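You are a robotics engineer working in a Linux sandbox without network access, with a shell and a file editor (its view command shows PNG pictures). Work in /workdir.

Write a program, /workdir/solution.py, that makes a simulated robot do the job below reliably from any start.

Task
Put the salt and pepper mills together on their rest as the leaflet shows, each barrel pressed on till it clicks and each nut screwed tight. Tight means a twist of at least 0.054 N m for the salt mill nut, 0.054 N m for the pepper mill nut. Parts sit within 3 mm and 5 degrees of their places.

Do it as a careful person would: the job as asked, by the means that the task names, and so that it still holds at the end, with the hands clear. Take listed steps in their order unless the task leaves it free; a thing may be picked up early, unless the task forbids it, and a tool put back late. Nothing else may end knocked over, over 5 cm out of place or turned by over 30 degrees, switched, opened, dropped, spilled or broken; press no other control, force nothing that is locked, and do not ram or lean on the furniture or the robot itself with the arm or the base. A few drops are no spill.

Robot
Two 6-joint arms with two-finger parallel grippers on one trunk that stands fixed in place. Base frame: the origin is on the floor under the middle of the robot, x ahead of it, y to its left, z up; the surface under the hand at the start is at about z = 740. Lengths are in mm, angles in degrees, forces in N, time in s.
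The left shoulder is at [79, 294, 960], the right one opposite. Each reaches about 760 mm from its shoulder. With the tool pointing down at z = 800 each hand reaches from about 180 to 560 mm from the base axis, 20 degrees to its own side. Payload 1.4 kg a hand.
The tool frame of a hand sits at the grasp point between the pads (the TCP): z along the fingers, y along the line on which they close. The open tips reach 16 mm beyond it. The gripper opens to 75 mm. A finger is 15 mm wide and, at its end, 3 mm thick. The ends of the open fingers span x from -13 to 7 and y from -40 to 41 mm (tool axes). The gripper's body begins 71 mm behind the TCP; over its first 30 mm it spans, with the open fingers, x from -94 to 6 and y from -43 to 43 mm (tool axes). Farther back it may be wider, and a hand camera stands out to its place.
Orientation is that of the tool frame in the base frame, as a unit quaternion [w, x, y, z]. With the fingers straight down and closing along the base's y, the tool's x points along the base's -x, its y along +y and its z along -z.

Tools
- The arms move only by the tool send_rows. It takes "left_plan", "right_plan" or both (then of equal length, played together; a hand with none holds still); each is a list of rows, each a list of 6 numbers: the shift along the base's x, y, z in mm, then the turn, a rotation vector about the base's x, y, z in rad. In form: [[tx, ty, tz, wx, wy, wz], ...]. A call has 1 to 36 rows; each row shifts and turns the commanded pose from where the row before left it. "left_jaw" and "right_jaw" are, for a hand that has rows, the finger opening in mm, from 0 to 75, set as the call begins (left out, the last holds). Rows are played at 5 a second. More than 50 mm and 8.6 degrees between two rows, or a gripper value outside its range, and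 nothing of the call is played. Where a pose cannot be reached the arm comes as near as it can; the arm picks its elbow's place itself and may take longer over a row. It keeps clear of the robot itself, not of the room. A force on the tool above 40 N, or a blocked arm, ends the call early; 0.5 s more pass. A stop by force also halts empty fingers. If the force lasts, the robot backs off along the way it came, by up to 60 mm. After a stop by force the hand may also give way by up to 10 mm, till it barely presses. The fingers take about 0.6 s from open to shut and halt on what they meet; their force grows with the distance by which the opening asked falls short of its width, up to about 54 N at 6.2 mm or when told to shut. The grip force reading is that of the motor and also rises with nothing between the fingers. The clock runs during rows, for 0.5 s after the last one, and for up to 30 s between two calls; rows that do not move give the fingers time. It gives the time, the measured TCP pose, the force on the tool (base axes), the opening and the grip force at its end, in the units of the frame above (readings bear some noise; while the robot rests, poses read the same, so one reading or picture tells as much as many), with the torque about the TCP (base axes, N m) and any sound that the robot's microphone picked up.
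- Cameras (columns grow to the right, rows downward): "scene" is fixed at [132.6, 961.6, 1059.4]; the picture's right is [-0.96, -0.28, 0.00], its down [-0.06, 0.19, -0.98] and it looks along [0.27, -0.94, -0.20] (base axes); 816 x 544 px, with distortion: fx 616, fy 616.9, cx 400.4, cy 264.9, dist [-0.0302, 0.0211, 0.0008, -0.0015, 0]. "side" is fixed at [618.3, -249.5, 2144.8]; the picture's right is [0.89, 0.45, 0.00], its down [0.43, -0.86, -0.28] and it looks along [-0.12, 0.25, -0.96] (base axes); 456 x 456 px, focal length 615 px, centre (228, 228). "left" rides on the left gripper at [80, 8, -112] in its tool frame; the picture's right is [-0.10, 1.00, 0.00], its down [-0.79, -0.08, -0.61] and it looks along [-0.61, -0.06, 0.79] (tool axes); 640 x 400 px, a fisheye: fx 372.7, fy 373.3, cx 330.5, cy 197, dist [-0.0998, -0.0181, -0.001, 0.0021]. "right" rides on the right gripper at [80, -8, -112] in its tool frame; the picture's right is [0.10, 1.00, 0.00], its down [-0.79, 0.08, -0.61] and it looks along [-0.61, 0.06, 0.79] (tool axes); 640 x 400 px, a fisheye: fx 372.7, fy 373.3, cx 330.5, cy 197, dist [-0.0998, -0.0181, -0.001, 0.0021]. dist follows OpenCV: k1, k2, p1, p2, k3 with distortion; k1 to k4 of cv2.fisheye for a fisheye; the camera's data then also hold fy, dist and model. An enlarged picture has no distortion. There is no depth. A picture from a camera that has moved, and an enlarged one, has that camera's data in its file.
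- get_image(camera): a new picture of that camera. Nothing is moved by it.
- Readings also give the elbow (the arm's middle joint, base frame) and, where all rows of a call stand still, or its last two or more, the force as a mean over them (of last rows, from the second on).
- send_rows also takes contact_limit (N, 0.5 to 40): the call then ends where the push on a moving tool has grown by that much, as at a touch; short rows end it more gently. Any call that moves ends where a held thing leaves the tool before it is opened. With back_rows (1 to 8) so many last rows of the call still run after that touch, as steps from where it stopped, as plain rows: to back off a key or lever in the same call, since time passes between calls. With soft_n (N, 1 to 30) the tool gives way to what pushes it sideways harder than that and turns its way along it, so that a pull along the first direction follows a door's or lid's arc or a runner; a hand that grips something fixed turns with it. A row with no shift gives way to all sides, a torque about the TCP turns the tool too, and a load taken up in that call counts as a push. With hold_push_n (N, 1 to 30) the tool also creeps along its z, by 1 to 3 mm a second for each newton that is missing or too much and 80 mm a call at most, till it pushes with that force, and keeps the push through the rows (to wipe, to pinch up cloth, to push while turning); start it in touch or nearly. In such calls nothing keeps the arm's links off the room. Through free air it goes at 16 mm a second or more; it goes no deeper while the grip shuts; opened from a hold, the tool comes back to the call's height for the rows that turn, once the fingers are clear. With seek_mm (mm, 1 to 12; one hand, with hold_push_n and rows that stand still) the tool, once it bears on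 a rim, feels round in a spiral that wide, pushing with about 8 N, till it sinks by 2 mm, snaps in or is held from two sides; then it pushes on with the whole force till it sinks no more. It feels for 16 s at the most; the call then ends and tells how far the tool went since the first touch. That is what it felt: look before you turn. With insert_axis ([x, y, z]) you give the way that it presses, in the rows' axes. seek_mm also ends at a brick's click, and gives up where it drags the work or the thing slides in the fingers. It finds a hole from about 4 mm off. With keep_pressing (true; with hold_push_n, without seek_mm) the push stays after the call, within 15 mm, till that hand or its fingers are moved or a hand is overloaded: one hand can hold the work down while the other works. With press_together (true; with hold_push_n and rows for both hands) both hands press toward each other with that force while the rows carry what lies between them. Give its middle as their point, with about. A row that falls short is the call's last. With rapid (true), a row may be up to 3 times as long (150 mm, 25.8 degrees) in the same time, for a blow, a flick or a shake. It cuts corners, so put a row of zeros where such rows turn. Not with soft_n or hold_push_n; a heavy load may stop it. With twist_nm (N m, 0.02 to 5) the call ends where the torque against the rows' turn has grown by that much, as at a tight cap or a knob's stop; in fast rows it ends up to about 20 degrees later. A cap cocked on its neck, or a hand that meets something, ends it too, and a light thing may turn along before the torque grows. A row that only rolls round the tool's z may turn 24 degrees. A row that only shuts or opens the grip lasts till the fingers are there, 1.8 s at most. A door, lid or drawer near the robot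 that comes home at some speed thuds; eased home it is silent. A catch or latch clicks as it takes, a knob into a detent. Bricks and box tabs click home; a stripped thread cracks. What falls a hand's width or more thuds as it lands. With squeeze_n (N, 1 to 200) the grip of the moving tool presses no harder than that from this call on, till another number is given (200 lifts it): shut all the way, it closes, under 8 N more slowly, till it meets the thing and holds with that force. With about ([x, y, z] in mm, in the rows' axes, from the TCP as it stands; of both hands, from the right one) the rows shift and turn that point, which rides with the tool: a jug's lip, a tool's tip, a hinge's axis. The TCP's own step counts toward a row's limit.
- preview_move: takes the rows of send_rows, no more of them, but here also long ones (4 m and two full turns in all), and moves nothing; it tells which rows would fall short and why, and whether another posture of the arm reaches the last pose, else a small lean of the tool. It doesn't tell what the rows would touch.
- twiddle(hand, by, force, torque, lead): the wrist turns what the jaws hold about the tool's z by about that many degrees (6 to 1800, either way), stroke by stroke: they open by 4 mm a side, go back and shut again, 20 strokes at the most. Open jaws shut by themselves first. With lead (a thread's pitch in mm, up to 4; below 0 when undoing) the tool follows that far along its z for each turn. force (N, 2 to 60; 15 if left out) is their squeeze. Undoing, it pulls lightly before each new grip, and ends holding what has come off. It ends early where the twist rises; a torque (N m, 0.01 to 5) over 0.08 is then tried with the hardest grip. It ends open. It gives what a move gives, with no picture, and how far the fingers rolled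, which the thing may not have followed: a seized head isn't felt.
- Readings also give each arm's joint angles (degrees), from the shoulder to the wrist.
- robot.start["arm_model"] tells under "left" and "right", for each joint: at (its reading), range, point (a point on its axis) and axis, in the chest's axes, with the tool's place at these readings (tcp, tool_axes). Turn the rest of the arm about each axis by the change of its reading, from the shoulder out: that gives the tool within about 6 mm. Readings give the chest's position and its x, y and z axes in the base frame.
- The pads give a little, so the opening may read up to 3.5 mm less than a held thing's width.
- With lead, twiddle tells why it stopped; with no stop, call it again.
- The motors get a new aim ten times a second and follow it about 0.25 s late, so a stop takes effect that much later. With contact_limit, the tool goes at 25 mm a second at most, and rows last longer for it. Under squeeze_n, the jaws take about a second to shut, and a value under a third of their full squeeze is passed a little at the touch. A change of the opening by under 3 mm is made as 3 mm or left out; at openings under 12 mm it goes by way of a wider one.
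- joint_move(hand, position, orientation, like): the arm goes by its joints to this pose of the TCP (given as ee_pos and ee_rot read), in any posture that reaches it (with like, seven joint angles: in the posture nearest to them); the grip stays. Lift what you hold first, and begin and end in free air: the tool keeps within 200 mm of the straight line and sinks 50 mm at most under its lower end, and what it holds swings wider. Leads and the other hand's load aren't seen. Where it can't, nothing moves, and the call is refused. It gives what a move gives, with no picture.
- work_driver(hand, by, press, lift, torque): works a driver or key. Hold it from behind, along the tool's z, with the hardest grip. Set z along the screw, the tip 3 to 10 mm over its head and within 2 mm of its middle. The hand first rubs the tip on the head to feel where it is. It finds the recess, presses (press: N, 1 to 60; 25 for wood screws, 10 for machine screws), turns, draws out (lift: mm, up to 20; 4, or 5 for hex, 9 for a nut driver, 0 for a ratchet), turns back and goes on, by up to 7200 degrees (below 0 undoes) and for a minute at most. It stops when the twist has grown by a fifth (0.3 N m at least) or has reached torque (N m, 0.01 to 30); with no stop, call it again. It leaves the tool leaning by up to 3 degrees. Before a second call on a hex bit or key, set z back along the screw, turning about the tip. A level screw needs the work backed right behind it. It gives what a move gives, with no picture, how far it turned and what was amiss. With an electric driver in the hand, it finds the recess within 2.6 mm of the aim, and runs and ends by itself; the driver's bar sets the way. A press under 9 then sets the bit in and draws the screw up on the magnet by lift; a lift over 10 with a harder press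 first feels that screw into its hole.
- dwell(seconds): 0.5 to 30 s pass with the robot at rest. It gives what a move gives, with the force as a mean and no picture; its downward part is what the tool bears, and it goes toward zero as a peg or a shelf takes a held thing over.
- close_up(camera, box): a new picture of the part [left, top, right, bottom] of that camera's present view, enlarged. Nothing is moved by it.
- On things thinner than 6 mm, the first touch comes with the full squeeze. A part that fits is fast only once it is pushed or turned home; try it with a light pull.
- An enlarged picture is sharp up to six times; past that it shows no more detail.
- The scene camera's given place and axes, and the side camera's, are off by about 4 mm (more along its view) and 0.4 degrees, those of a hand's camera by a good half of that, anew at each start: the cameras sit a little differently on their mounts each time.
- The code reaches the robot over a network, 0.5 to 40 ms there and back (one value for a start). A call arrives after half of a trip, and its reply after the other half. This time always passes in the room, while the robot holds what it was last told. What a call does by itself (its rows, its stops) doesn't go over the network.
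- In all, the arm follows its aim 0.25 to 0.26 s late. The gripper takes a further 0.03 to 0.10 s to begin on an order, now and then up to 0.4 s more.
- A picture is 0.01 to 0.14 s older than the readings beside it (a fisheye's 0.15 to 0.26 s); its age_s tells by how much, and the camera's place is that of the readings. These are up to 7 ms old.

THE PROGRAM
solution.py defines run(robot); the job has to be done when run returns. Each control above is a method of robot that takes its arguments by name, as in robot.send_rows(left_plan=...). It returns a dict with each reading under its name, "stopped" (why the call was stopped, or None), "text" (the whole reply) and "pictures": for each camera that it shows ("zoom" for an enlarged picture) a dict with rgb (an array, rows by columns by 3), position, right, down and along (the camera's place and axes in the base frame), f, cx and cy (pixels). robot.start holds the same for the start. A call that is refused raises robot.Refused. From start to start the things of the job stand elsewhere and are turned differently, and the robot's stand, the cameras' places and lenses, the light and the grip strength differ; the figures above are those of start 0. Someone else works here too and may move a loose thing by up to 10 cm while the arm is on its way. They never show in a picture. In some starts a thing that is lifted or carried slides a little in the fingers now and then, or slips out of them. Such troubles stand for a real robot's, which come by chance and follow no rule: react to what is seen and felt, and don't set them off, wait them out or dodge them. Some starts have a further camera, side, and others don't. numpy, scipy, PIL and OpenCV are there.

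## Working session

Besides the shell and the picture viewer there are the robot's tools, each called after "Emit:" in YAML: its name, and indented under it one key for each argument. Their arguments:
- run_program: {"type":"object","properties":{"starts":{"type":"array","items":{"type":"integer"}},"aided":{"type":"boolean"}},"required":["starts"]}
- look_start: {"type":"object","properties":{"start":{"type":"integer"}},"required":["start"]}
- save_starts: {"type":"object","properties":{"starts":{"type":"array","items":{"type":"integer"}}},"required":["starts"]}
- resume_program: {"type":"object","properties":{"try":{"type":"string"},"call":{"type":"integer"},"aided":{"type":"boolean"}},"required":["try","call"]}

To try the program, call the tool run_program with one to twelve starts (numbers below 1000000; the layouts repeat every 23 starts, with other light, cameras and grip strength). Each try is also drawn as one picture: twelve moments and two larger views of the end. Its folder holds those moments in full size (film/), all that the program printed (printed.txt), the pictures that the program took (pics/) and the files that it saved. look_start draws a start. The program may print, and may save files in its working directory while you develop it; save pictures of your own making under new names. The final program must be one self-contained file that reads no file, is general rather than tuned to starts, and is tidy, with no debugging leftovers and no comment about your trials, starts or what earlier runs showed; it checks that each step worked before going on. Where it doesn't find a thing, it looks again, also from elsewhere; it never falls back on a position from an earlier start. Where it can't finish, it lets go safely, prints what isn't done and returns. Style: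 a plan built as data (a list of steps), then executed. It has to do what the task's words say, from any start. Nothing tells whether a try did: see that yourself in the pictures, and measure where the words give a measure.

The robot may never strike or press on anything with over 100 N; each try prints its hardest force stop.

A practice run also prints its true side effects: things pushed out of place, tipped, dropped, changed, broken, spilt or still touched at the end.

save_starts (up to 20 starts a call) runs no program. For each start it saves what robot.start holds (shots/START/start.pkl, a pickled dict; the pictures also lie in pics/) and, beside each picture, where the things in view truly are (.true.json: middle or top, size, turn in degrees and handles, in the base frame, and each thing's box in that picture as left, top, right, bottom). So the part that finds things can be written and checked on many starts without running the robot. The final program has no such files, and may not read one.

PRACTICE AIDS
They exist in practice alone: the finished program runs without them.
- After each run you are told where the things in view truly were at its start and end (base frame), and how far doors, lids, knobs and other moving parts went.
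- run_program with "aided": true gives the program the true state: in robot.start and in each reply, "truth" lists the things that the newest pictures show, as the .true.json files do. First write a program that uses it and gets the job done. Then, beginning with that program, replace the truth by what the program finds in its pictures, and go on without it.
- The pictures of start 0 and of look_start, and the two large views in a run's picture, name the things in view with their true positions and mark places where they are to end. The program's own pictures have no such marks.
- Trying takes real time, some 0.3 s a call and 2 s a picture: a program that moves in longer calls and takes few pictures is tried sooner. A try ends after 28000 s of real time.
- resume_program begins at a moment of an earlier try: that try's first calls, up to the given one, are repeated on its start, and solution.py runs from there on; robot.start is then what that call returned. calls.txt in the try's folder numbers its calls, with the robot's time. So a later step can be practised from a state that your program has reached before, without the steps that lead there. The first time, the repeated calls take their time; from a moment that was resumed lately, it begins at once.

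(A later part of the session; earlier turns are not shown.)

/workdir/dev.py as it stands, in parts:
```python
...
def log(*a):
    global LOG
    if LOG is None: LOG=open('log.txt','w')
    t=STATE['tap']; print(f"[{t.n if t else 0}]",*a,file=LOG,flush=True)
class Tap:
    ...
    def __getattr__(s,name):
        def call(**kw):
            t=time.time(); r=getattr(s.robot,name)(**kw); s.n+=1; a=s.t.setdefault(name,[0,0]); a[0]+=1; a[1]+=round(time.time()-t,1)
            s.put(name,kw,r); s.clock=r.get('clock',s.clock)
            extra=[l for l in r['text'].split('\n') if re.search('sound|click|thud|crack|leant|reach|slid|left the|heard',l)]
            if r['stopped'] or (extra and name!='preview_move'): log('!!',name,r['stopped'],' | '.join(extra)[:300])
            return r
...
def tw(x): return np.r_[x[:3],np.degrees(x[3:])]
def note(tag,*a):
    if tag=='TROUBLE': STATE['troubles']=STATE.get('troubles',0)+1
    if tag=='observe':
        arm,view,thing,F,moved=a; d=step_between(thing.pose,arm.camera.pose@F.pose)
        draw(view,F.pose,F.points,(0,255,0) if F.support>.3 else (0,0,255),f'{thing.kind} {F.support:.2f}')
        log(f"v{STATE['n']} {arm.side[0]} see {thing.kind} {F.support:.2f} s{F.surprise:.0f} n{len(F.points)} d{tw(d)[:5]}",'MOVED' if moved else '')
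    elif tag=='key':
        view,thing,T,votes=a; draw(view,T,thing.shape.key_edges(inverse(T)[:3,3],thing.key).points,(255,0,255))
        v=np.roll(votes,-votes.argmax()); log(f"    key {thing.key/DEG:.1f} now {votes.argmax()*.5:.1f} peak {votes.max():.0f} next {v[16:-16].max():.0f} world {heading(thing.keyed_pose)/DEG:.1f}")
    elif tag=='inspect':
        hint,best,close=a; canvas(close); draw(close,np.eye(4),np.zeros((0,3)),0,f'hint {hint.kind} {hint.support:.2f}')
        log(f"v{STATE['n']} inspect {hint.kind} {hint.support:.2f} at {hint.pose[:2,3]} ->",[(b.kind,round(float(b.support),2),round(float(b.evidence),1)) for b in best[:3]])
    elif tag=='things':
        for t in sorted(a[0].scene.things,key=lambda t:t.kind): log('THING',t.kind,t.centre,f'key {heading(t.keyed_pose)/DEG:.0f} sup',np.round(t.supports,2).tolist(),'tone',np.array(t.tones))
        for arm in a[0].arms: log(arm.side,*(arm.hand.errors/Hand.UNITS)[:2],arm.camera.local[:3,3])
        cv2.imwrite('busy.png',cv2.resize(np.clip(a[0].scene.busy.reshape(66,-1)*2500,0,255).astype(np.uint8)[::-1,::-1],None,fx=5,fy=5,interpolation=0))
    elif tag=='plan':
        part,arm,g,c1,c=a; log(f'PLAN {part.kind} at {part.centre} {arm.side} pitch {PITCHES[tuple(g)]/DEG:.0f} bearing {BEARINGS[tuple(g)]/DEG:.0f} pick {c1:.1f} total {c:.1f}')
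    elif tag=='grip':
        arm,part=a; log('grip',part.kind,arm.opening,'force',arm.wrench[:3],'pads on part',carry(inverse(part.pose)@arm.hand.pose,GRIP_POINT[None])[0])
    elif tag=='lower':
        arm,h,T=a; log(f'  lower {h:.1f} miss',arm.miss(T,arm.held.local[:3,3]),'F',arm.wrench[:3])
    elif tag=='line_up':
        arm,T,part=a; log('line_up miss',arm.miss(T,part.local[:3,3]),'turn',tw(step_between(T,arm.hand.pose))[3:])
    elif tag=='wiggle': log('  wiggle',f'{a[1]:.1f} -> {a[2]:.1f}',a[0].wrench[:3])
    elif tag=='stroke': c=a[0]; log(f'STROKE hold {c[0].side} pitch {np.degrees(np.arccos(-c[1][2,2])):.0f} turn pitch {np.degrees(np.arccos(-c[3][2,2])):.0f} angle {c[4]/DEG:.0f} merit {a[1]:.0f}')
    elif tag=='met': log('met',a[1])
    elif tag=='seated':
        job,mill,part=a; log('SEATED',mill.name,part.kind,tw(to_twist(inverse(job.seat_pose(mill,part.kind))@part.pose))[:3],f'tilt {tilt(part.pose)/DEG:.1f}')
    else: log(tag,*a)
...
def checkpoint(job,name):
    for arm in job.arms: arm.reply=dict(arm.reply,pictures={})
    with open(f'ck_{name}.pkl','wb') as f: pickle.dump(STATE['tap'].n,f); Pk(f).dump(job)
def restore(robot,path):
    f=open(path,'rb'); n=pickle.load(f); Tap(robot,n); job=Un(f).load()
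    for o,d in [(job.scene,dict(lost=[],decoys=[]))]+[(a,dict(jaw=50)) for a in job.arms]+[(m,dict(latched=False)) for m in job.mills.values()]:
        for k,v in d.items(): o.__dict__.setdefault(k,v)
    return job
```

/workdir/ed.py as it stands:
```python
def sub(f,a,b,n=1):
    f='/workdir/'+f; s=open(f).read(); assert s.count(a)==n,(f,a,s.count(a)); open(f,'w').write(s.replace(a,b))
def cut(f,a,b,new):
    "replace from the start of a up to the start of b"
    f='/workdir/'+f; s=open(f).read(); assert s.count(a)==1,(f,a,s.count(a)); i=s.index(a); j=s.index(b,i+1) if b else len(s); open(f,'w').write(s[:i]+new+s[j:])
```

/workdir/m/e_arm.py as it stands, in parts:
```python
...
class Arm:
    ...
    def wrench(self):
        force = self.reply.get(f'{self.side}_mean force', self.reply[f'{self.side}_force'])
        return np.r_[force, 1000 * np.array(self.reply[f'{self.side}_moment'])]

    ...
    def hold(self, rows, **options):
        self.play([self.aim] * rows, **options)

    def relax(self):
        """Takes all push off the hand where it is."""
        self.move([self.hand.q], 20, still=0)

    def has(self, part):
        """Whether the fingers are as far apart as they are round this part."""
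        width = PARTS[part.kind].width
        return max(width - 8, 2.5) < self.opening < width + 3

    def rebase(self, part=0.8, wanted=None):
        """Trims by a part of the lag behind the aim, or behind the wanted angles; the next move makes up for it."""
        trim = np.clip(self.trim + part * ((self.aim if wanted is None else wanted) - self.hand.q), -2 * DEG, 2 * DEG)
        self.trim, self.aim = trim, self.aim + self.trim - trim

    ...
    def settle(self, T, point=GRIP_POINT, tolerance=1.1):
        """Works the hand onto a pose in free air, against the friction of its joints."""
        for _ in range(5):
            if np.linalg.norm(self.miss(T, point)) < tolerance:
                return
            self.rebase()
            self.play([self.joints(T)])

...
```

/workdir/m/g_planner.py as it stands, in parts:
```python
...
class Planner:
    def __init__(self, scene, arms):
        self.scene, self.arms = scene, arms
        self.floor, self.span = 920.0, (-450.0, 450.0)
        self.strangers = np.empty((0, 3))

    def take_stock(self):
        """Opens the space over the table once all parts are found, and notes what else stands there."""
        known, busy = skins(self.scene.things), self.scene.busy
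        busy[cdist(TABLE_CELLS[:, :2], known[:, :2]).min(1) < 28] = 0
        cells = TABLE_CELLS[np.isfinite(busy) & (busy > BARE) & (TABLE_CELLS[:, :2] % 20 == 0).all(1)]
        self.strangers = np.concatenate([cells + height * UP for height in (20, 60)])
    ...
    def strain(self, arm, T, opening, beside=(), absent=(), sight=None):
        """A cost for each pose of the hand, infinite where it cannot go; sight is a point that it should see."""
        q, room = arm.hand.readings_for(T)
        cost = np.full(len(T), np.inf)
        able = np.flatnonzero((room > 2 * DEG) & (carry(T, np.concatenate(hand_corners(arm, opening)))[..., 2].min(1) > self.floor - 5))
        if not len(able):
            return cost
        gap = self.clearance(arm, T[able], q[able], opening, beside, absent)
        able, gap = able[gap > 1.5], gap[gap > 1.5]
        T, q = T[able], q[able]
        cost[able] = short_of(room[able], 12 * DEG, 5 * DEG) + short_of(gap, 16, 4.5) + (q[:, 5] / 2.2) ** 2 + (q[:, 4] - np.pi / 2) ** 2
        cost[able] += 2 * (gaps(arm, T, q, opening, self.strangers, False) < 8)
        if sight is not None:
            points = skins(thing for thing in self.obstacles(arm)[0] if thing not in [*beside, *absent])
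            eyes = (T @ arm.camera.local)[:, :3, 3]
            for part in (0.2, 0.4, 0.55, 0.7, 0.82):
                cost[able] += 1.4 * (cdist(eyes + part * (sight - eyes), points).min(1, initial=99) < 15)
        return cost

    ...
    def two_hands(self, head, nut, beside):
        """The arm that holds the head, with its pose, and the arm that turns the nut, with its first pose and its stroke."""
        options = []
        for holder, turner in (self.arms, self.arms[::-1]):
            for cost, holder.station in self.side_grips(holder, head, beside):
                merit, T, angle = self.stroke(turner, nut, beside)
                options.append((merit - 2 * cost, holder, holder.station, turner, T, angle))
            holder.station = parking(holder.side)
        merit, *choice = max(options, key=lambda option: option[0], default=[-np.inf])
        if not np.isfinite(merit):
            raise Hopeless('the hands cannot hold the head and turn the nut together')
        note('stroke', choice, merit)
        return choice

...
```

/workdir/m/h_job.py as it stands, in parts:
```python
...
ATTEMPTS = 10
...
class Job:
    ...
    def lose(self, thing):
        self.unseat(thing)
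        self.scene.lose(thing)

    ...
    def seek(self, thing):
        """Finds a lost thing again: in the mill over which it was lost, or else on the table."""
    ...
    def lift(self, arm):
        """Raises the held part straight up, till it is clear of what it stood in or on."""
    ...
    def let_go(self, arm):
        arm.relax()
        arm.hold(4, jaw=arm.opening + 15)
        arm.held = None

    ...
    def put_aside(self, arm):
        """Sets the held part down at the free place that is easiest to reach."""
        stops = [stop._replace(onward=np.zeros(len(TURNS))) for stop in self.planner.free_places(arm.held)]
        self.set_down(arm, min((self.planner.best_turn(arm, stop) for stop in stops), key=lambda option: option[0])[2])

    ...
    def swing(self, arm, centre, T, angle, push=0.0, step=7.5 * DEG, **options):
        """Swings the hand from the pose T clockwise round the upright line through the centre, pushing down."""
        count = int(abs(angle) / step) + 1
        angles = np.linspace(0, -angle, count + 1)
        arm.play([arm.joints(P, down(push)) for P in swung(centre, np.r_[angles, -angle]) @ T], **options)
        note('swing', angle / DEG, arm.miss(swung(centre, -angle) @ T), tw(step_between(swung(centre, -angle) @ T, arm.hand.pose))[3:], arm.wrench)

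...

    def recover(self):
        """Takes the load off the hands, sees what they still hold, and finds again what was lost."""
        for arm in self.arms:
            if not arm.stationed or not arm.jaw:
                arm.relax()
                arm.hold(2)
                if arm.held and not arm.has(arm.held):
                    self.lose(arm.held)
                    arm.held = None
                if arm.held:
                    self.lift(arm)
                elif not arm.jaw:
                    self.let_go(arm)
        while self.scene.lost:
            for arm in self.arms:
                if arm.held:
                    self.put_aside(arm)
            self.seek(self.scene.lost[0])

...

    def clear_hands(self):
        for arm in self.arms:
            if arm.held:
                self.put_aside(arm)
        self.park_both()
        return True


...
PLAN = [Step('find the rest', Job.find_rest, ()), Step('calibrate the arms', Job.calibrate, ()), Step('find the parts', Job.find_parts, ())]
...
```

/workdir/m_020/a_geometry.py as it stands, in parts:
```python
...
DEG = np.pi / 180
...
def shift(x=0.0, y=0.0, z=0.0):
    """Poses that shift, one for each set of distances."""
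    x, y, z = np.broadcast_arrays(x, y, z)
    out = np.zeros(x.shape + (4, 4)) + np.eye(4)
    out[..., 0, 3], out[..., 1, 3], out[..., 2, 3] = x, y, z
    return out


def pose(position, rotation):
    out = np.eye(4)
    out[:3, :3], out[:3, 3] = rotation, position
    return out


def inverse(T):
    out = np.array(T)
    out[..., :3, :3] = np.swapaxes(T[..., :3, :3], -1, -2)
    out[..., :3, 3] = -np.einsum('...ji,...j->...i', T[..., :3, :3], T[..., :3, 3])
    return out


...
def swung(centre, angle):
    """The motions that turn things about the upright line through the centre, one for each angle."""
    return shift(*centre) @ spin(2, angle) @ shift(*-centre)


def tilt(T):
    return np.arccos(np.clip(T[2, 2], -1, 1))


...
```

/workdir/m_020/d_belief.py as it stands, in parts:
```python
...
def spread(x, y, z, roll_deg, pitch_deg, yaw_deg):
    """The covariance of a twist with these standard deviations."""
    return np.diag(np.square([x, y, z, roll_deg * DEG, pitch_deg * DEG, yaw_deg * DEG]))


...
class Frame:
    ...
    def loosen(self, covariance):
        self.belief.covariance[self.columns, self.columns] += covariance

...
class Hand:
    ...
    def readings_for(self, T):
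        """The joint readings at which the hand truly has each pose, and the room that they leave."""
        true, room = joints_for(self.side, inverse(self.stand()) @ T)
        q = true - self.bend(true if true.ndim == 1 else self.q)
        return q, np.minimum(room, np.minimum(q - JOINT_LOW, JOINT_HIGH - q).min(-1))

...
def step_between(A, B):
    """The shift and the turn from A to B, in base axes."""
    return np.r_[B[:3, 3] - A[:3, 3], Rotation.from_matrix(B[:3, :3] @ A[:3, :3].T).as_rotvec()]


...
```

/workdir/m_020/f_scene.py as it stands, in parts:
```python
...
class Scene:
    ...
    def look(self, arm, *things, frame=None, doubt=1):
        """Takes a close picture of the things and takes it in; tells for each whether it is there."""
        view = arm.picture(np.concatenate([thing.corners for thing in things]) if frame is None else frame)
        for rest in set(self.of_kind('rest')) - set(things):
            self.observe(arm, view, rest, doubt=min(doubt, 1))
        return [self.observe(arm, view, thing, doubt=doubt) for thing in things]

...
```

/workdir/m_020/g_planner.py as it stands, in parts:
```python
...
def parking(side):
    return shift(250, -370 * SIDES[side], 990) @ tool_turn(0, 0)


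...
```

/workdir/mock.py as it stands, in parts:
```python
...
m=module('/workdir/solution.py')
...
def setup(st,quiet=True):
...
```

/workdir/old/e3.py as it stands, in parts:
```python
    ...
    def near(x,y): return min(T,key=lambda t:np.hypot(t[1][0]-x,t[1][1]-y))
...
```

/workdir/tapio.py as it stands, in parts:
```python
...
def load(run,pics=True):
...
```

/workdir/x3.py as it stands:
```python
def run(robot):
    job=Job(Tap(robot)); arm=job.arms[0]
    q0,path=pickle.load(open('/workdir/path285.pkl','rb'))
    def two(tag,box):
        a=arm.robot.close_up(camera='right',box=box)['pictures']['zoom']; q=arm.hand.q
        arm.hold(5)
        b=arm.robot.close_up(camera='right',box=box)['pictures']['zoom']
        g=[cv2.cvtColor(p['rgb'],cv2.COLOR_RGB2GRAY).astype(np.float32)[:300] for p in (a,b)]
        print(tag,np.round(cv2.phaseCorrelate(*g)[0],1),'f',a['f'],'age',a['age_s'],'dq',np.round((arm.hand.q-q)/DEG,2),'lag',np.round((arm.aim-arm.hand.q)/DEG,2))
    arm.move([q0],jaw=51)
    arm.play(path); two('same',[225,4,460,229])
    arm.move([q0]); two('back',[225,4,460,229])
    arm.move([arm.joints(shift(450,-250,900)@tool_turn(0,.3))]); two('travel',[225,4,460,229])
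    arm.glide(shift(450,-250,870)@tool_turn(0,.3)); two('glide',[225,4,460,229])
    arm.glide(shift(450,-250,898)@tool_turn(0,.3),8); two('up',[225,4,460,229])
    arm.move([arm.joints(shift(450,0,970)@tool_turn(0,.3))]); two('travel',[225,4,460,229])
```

```bash
cd /workdir; python3 - <<'E'
from ed import *
sub('m/g_planner.py','''        self.strangers = np.empty((0, 3))
''','''        self.strangers = np.empty((0, 3))
        self.latest, self.shunned = [], []

    def shun_latest(self):
        """Makes postures like that of the latest route's end dearer, since they led to trouble."""
        self.shunned += self.latest
''')
sub('m/g_planner.py','''        if sight is not None:
''','''        for posture in (posture for other, posture in self.shunned if other is arm):
            cost[able] += 4 * np.exp(-((q - posture) ** 2).sum(1) / (28 * DEG) ** 2)
        if sight is not None:
''')
sub('m/g_planner.py','''        options = []
        for level, back in ((0, 0), (830, 0), (890, 0), (945, 0), (1000, 0), (1055, 0), (0, 30), (945, 30), (1000, 30), (1055, 30)):
''','''        options, self.latest = [], [(arm, arm.hand.readings_for(goal)[0])]
        for level, back in [(830, 0), (890, 0), *itertools.product((0, 945, 1000, 1055), (0, 30, 100))]:
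''')
cut('m/h_job.py','    def recover(self):','    def clear_hands','''    def recover(self, afresh):
        """Takes the load off the hands, sees what they still hold, and finds again what was lost.

        afresh asks that what is held be put aside, so that it is taken anew.
        """
        for arm in self.arms:
            if not arm.stationed or not arm.jaw:
                arm.relax()
                arm.hold(2)
                if arm.held and not arm.has(arm.held):
                    self.lose(arm.held)
                    arm.held = None
                if arm.held:
                    self.lift(arm)
                elif not arm.jaw:
                    self.let_go(arm)
        for arm in self.arms:
            if arm.held and (afresh or self.scene.lost):
                self.put_aside(arm)
        while self.scene.lost:
            self.seek(self.scene.lost[0])

    def attempt(self, step):
        """Works at a step till it is done; if it cannot be done, gives the reason."""
        reason, troubles, troubled = 'it did not come out right', 0, False
        self.planner.shunned = []
        for _ in range(ATTEMPTS):
            try:
                if troubled:
                    self.recover(afresh=troubles % 3 == 0)
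                troubled = False
                if step.action(self, *step.arguments):
                    return None
            except Hopeless as end:
                return str(end)
            except Trouble as trouble:
                note('TROUBLE', trouble)
                self.planner.shun_latest()
                reason, troubles, troubled = str(trouble), troubles + 1, True
        return reason

''')
sub('dev.py',"""    for o,d in [(job.scene,dict(lost=[],decoys=[]))]+[(a,dict(jaw=50)) for a in job.arms]""","""    for o,d in [(job.scene,dict(lost=[],decoys=[])),(job.planner,dict(latest=[],shunned=[]))]+[(a,dict(jaw=50,station=parking(a.side),stationed=getattr(a,'parked',False))) for a in job.arms]""")
# truth log
sub('dev.py',"s.clock=r.get('clock',s.clock)\n","s.clock=r.get('clock',s.clock)\n            if r.get('truth'): STATE['truth']=r['truth']\n")
sub('dev.py',"def note(tag,*a):\n","""def truth(near,radius=45):
    t=STATE.get('truth') or []
    if isinstance(t,dict): t=t.get('things',[])
    return ' '.join(f"{x['name'].split()[-1]}({x['centre'][0]},{x['centre'][1]},{x['centre'][2]} y{x['yaw']} t{x['tilt']})" for x in t if 'centre' in x and np.hypot(*(np.array(x['centre'][:2])-near[:2]))<radius)
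def note(tag,*a):
""")
sub('dev.py',"f'tilt {tilt(part.pose)/DEG:.1f}')","f'tilt {tilt(part.pose)/DEG:.1f}','TRUE',truth(part.centre))")
E
cat > x4.py <<'E'
def experiment(job,mill,holder,arm,on_nut,angle):
    head,nut=mill.parts['head'],mill.parts['nut']; V=STATE['variant']
    def stroke(squeeze,**options):
        centre=nut.pose[:3,3]; T=shift(*centre)@on_nut
        arm.settle(T)
        arm.hold(6,jaw=0,squeeze_n=squeeze); w0=arm.wrench; op=arm.opening; gf=arm.reply[f'{arm.side}_grip_force']; done=angle
        try: job.swing(arm,centre,T,angle,3,**options)
        except Trouble as t:
            done=-step_between(T,arm.hand.pose)[5]%(2*np.pi); done=done if done<angle+.3 else 0; log('   stopped after',done/DEG,t)
        w1=arm.wrench; arm.hold(2); w2=arm.wrench; cracked='crack' in arm.reply['text']
        arm.hold(4,jaw=42); w3=arm.wrench
        job.swing(arm,centre,swung(centre,-done)@T,-done-1e-3,step=15*DEG,rapid=True)
        arm.rebase(0.5)
        nut.loosen(spread(0.2,0.2,1,0.2,0.2,0))
        job.scene.look(arm,nut,head)
        gap=(inverse(head.pose)@nut.pose)[2,3]-36
        log(f'STROKE sq {squeeze} {options} open {op} gf {gf} gap {gap:.2f} Mz {w0[5]:.0f} {w1[5]:.0f} {w2[5]:.0f} {w3[5]:.0f} F',w2[:3],'holder',holder.opening,holder.wrench[5],'TRUE',truth(nut.centre))
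        return gap
    for held in (False,True):
        if held:
            holder.hold(6,jaw=0,squeeze_n=32); holder.station,holder.stationed=holder.hand.pose,True; log('HOLDER',holder.opening,holder.wrench)
        gaps=[]
        while len(gaps)<(3 if not held and V%3 else 2600*DEG/angle+4) and not (len(gaps)>3 and gaps[-4]-gaps[-1]<0.25):
            gaps.append(stroke(7,**(dict(twist_nm=0.08) if held and V%2 and len(gaps) in (1,2) else {})))
    if V%2: stroke(20,twist_nm=0.06); stroke(20,twist_nm=0.1)
    for squeeze in (4,7,10,15,22,32,50): stroke(squeeze)
def run(robot):
    t0=time.time(); V=STATE['variant']=int(abs(robot.start['left_ee_pos'][0]*10+robot.start['right_ee_pos'][1]*10))%12
    job=Job(Tap(robot)); mill='pepper' if V%4==3 else 'salt'; log('VARIANT',V,mill)
    try:
        for k,step in enumerate(PLAN):
            if step.arguments and step.arguments[0]!=mill: continue
            checkpoint(job,k); log('=====',k,step.words,f'clock {STATE["tap"].clock:.0f} real {time.time()-t0:.0f} cpu {time.process_time():.0f}')
            reason=job.attempt(step)
            if reason: print('FAIL',k,step.words,reason); log('FAIL',reason); break
            if time.time()-t0>5000: print('TIME',k); break
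        else: checkpoint(job,k+1); log('===== end',k+1); print('DONE')
    except Exception as e:
        log(traceback.format_exc()[-1200:]); print('CRASH',k,step.words,repr(e))
    print(V,mill,f'real {time.time()-t0:.0f}',STATE['tap'].n,'calls; troubles',STATE.get('troubles',0))
E
python3 build.py x4.py 30; OMP_NUM_THREADS=1 python3 mock.py 14 v &
cat > t_x4.py <<'E'
from mock import *
os.chdir('/tmp')
robot,job=setup(10); m.STATE['variant']=1
for step in m.PLAN[3:]:
    if step.arguments and step.arguments[0]!='salt': continue
    print(step.words,job.attempt(step))
E
OMP_NUM_THREADS=1 python3 t_x4.py; tail -12 /tmp/log.txt; wait; python3 - <<'E'
import pickle,glob
for p in glob.glob('/workdir/runs/*/tap.pkl'):
    f=open(p,'rb'); n,k,r=pickle.load(f)
    if 'truth' in r: print(p,type(r['truth']),str(r['truth'])[:300]); break
for st in range(34):
    s=pickle.load(open(f'/workdir/shots/{st}/start.pkl','rb')); print(st,int(abs(s['left_ee_pos'][0]*10+s['right_ee_pos'][1]*10))%12,end='; ')
E
```

```text
2314 lines
14 21s 444c foo:l18/0 foo:l18/0 sha:r24/0 sha:r36/1 rin:l54/6 rin:l54/6 <<no free path is found for the left arm>> rin:l54/8 sle:r-24/1 sle:l51/4 bar:l66/2 bar:r78/4 col:l18/0 col:r30/0 hea:l12/1 hea:l30/1 nut:r18/2 [hold r84 turn 12 200 m15] nut:r30/3 [hold r84 turn 30 120 m8]
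0 0; 1 7; 2 8; 3 8; 4 6; 5 1; 6 7; 7 9; 8 0; 9 3; 10 3; 11 7; 12 8; 13 7; 14 11; 15 3; 16 7; 17 8; 18 9; 19 2; 20 0; 21 11; 22 2; 23 3; 24 0; 25 10; 26 4; 27 10; 28 7; 29 6; 30 1; 31 3; 32 11; 33 6; Traceback (most recent call last):
  File "/workdir/t_x4.py", line 3, in <module>
    robot,job=setup(10); m.STATE['variant']=1
              ~~~~~^^^^
  File "/workdir/mock.py", line 34, in setup
    a,b=[x.pose[:3,3] for x in sc.of_kind('shaft')]
    ^^^
ValueError: not enough values to unpack (expected 2, got 0)
tail: cannot open '/tmp/log.txt' for reading: No such file or directory
Traceback (most recent call last):
  File "/workdir/solution.py", line 2148, in attempt
    if step.action(self, *step.arguments):
       ~~~~~~~~~~~^^^^^^^^^^^^^^^^^^^^^^^
  File "/workdir/solution.py", line 2033, in fit_part
    if not self.take(arm, part, grasp):
           ~~~~~~~~~^^^^^^^^^^^^^^^^^^
  File "/workdir/solution.py", line 1795, in take
    self.travel(arm, shift(z=HOVER) @ planned, PARTS[part.kind].width + 16)
    ~~~~~~~~~~~^^^^^^^^^^^^^^^^^^^^^^^^^^^^^^^^^^^^^^^^^^^^^^^^^^^^^^^^^^^^
  File "/workdir/solution.py", line 1659, in travel
    self.go(arm, T, jaw)
    ~~~~~~~^^^^^^^^^^^^^
  File "/workdir/solution.py", line 1662, in go
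    arm.move(self.planner.route(arm, T, max(arm.opening, jaw or 0)), jaw=jaw)
             ~~~~~~~~~~~~~~~~~~^^^^^^^^^^^^^^^^^^^^^^^^^^^^^^^^^^^^
  File "/workdir/solution.py", line 1618, in route
    raise Trouble(f'no free path is found for the {arm.side} arm')
sol.Trouble: no free path is found for the left arm
```

```bash
cd /workdir; sed -i "s#^os.chdir('/tmp')##; s#^robot,job=setup(10); #robot,job=setup(10); os.chdir('/tmp'); #" t_x4.py; OMP_NUM_THREADS=1 python3 t_x4.py; tail -12 /tmp/log.txt; grep -l truth runs/*/*.pkl | head -3; grep -rn "truth" x1.py x3.py src/*.py | head -5
```

```text
fit the salt mill's foot None
fit the salt mill's shaft None
fit the salt mill's ring None
fit the salt mill's sleeve None
fit the salt mill's barrel None
press home the salt mill's barrel None
fit the salt mill's collar None
fit the salt mill's head None
fit the salt mill's nut None
tighten the salt mill's nut None
take the hands away None
[0] swing 210.0 [-3.  -1.  -4.2] [-0.5  0.8  0.2] [  0.3   0.4   0.1 -20.   30.   20. ]
[0] swing -210.05729577951308 [ 0.3 -0.7 -0. ] [-0.   0.  -0.2] [  0.3   0.4   0.1 -20.   30.   20. ]
[0] STROKE sq 15 {} open 18.6 gf 0.0 gap 0.00 Mz 20 20 20 20 F [0.3 0.4 0.1] holder 18.6 20.0 TRUE 
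[0] swing 210.0 [-3.  -1.  -4.2] [-0.5  0.8  0.2] [  0.3   0.4   0.1 -20.   30.   20. ]
[0] swing -210.05729577951308 [ 0.3 -0.7 -0. ] [-0.   0.  -0.2] [  0.3   0.4   0.1 -20.   30.   20. ]
[0] STROKE sq 22 {} open 18.6 gf 0.0 gap 0.00 Mz 20 20 20 20 F [0.3 0.4 0.1] holder 18.6 20.0 TRUE 
[0] swing 210.0 [-3.  -1.  -4.2] [-0.5  0.8  0.2] [  0.3   0.4   0.1 -20.   30.   20. ]
[0] swing -210.05729577951308 [ 0.3 -0.7 -0. ] [-0.   0.  -0.2] [  0.3   0.4   0.1 -20.   30.   20. ]
[0] STROKE sq 32 {} open 18.6 gf 0.0 gap 0.00 Mz 20 20 20 20 F [0.3 0.4 0.1] holder 18.6 20.0 TRUE 
[0] swing 210.0 [-3.  -1.  -4.2] [-0.5  0.8  0.2] [  0.3   0.4   0.1 -20.   30.   20. ]
[0] swing -210.05729577951308 [ 0.3 -0.7 -0. ] [-0.   0.  -0.2] [  0.3   0.4   0.1 -20.   30.   20. ]
[0] STROKE sq 50 {} open 18.6 gf 0.0 gap 0.00 Mz 20 20 20 20 F [0.3 0.4 0.1] holder 18.6 20.0 TRUE 
runs/006_start1/log.pkl
runs/008_start2/log.pkl
runs/009_start12/log.pkl
```

```bash
cd /workdir; python3 - <<'E'
import pickle
f=open('runs/009_start12/log.pkl','rb'); d=pickle.load(f)
def find(o,depth=0):
    if isinstance(o,dict):
        if 'truth' in o and o['truth']: print(type(o['truth']),str(o['truth'])[:500]); return True
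        return any(find(v) for v in o.values())
    if isinstance(o,(list,tuple)): return any(find(v) for v in o)
print(find(d))
E
```

```text
<class 'list'> [{'name': 'mill rest', 'centre': [445.0, 5.0, 750.0], 'size': [200.0, 104.0, 20.0], 'yaw': 7.0, 'tilt': 0, 'foot_top_z': [740.0, 760.0]}, {'name': 'salt mill foot', 'centre': [336.0, -126.0, 754.0], 'size': [53.0, 53.0, 28.0], 'yaw': -61.0, 'tilt': 0, 'foot_top_z': [740.0, 768.0]}, {'name': 'salt mill shaft', 'centre': [627.0, -73.0, 828.0], 'size': [23.0, 23.0, 150.0], 'yaw': -83.0, 'tilt': 0, 'foot_top_z': [753.0, 903.0]}, {'name': 'salt burr ring', 'centre': [558.0, 364.0, 751.0], 'size': [43
True
```

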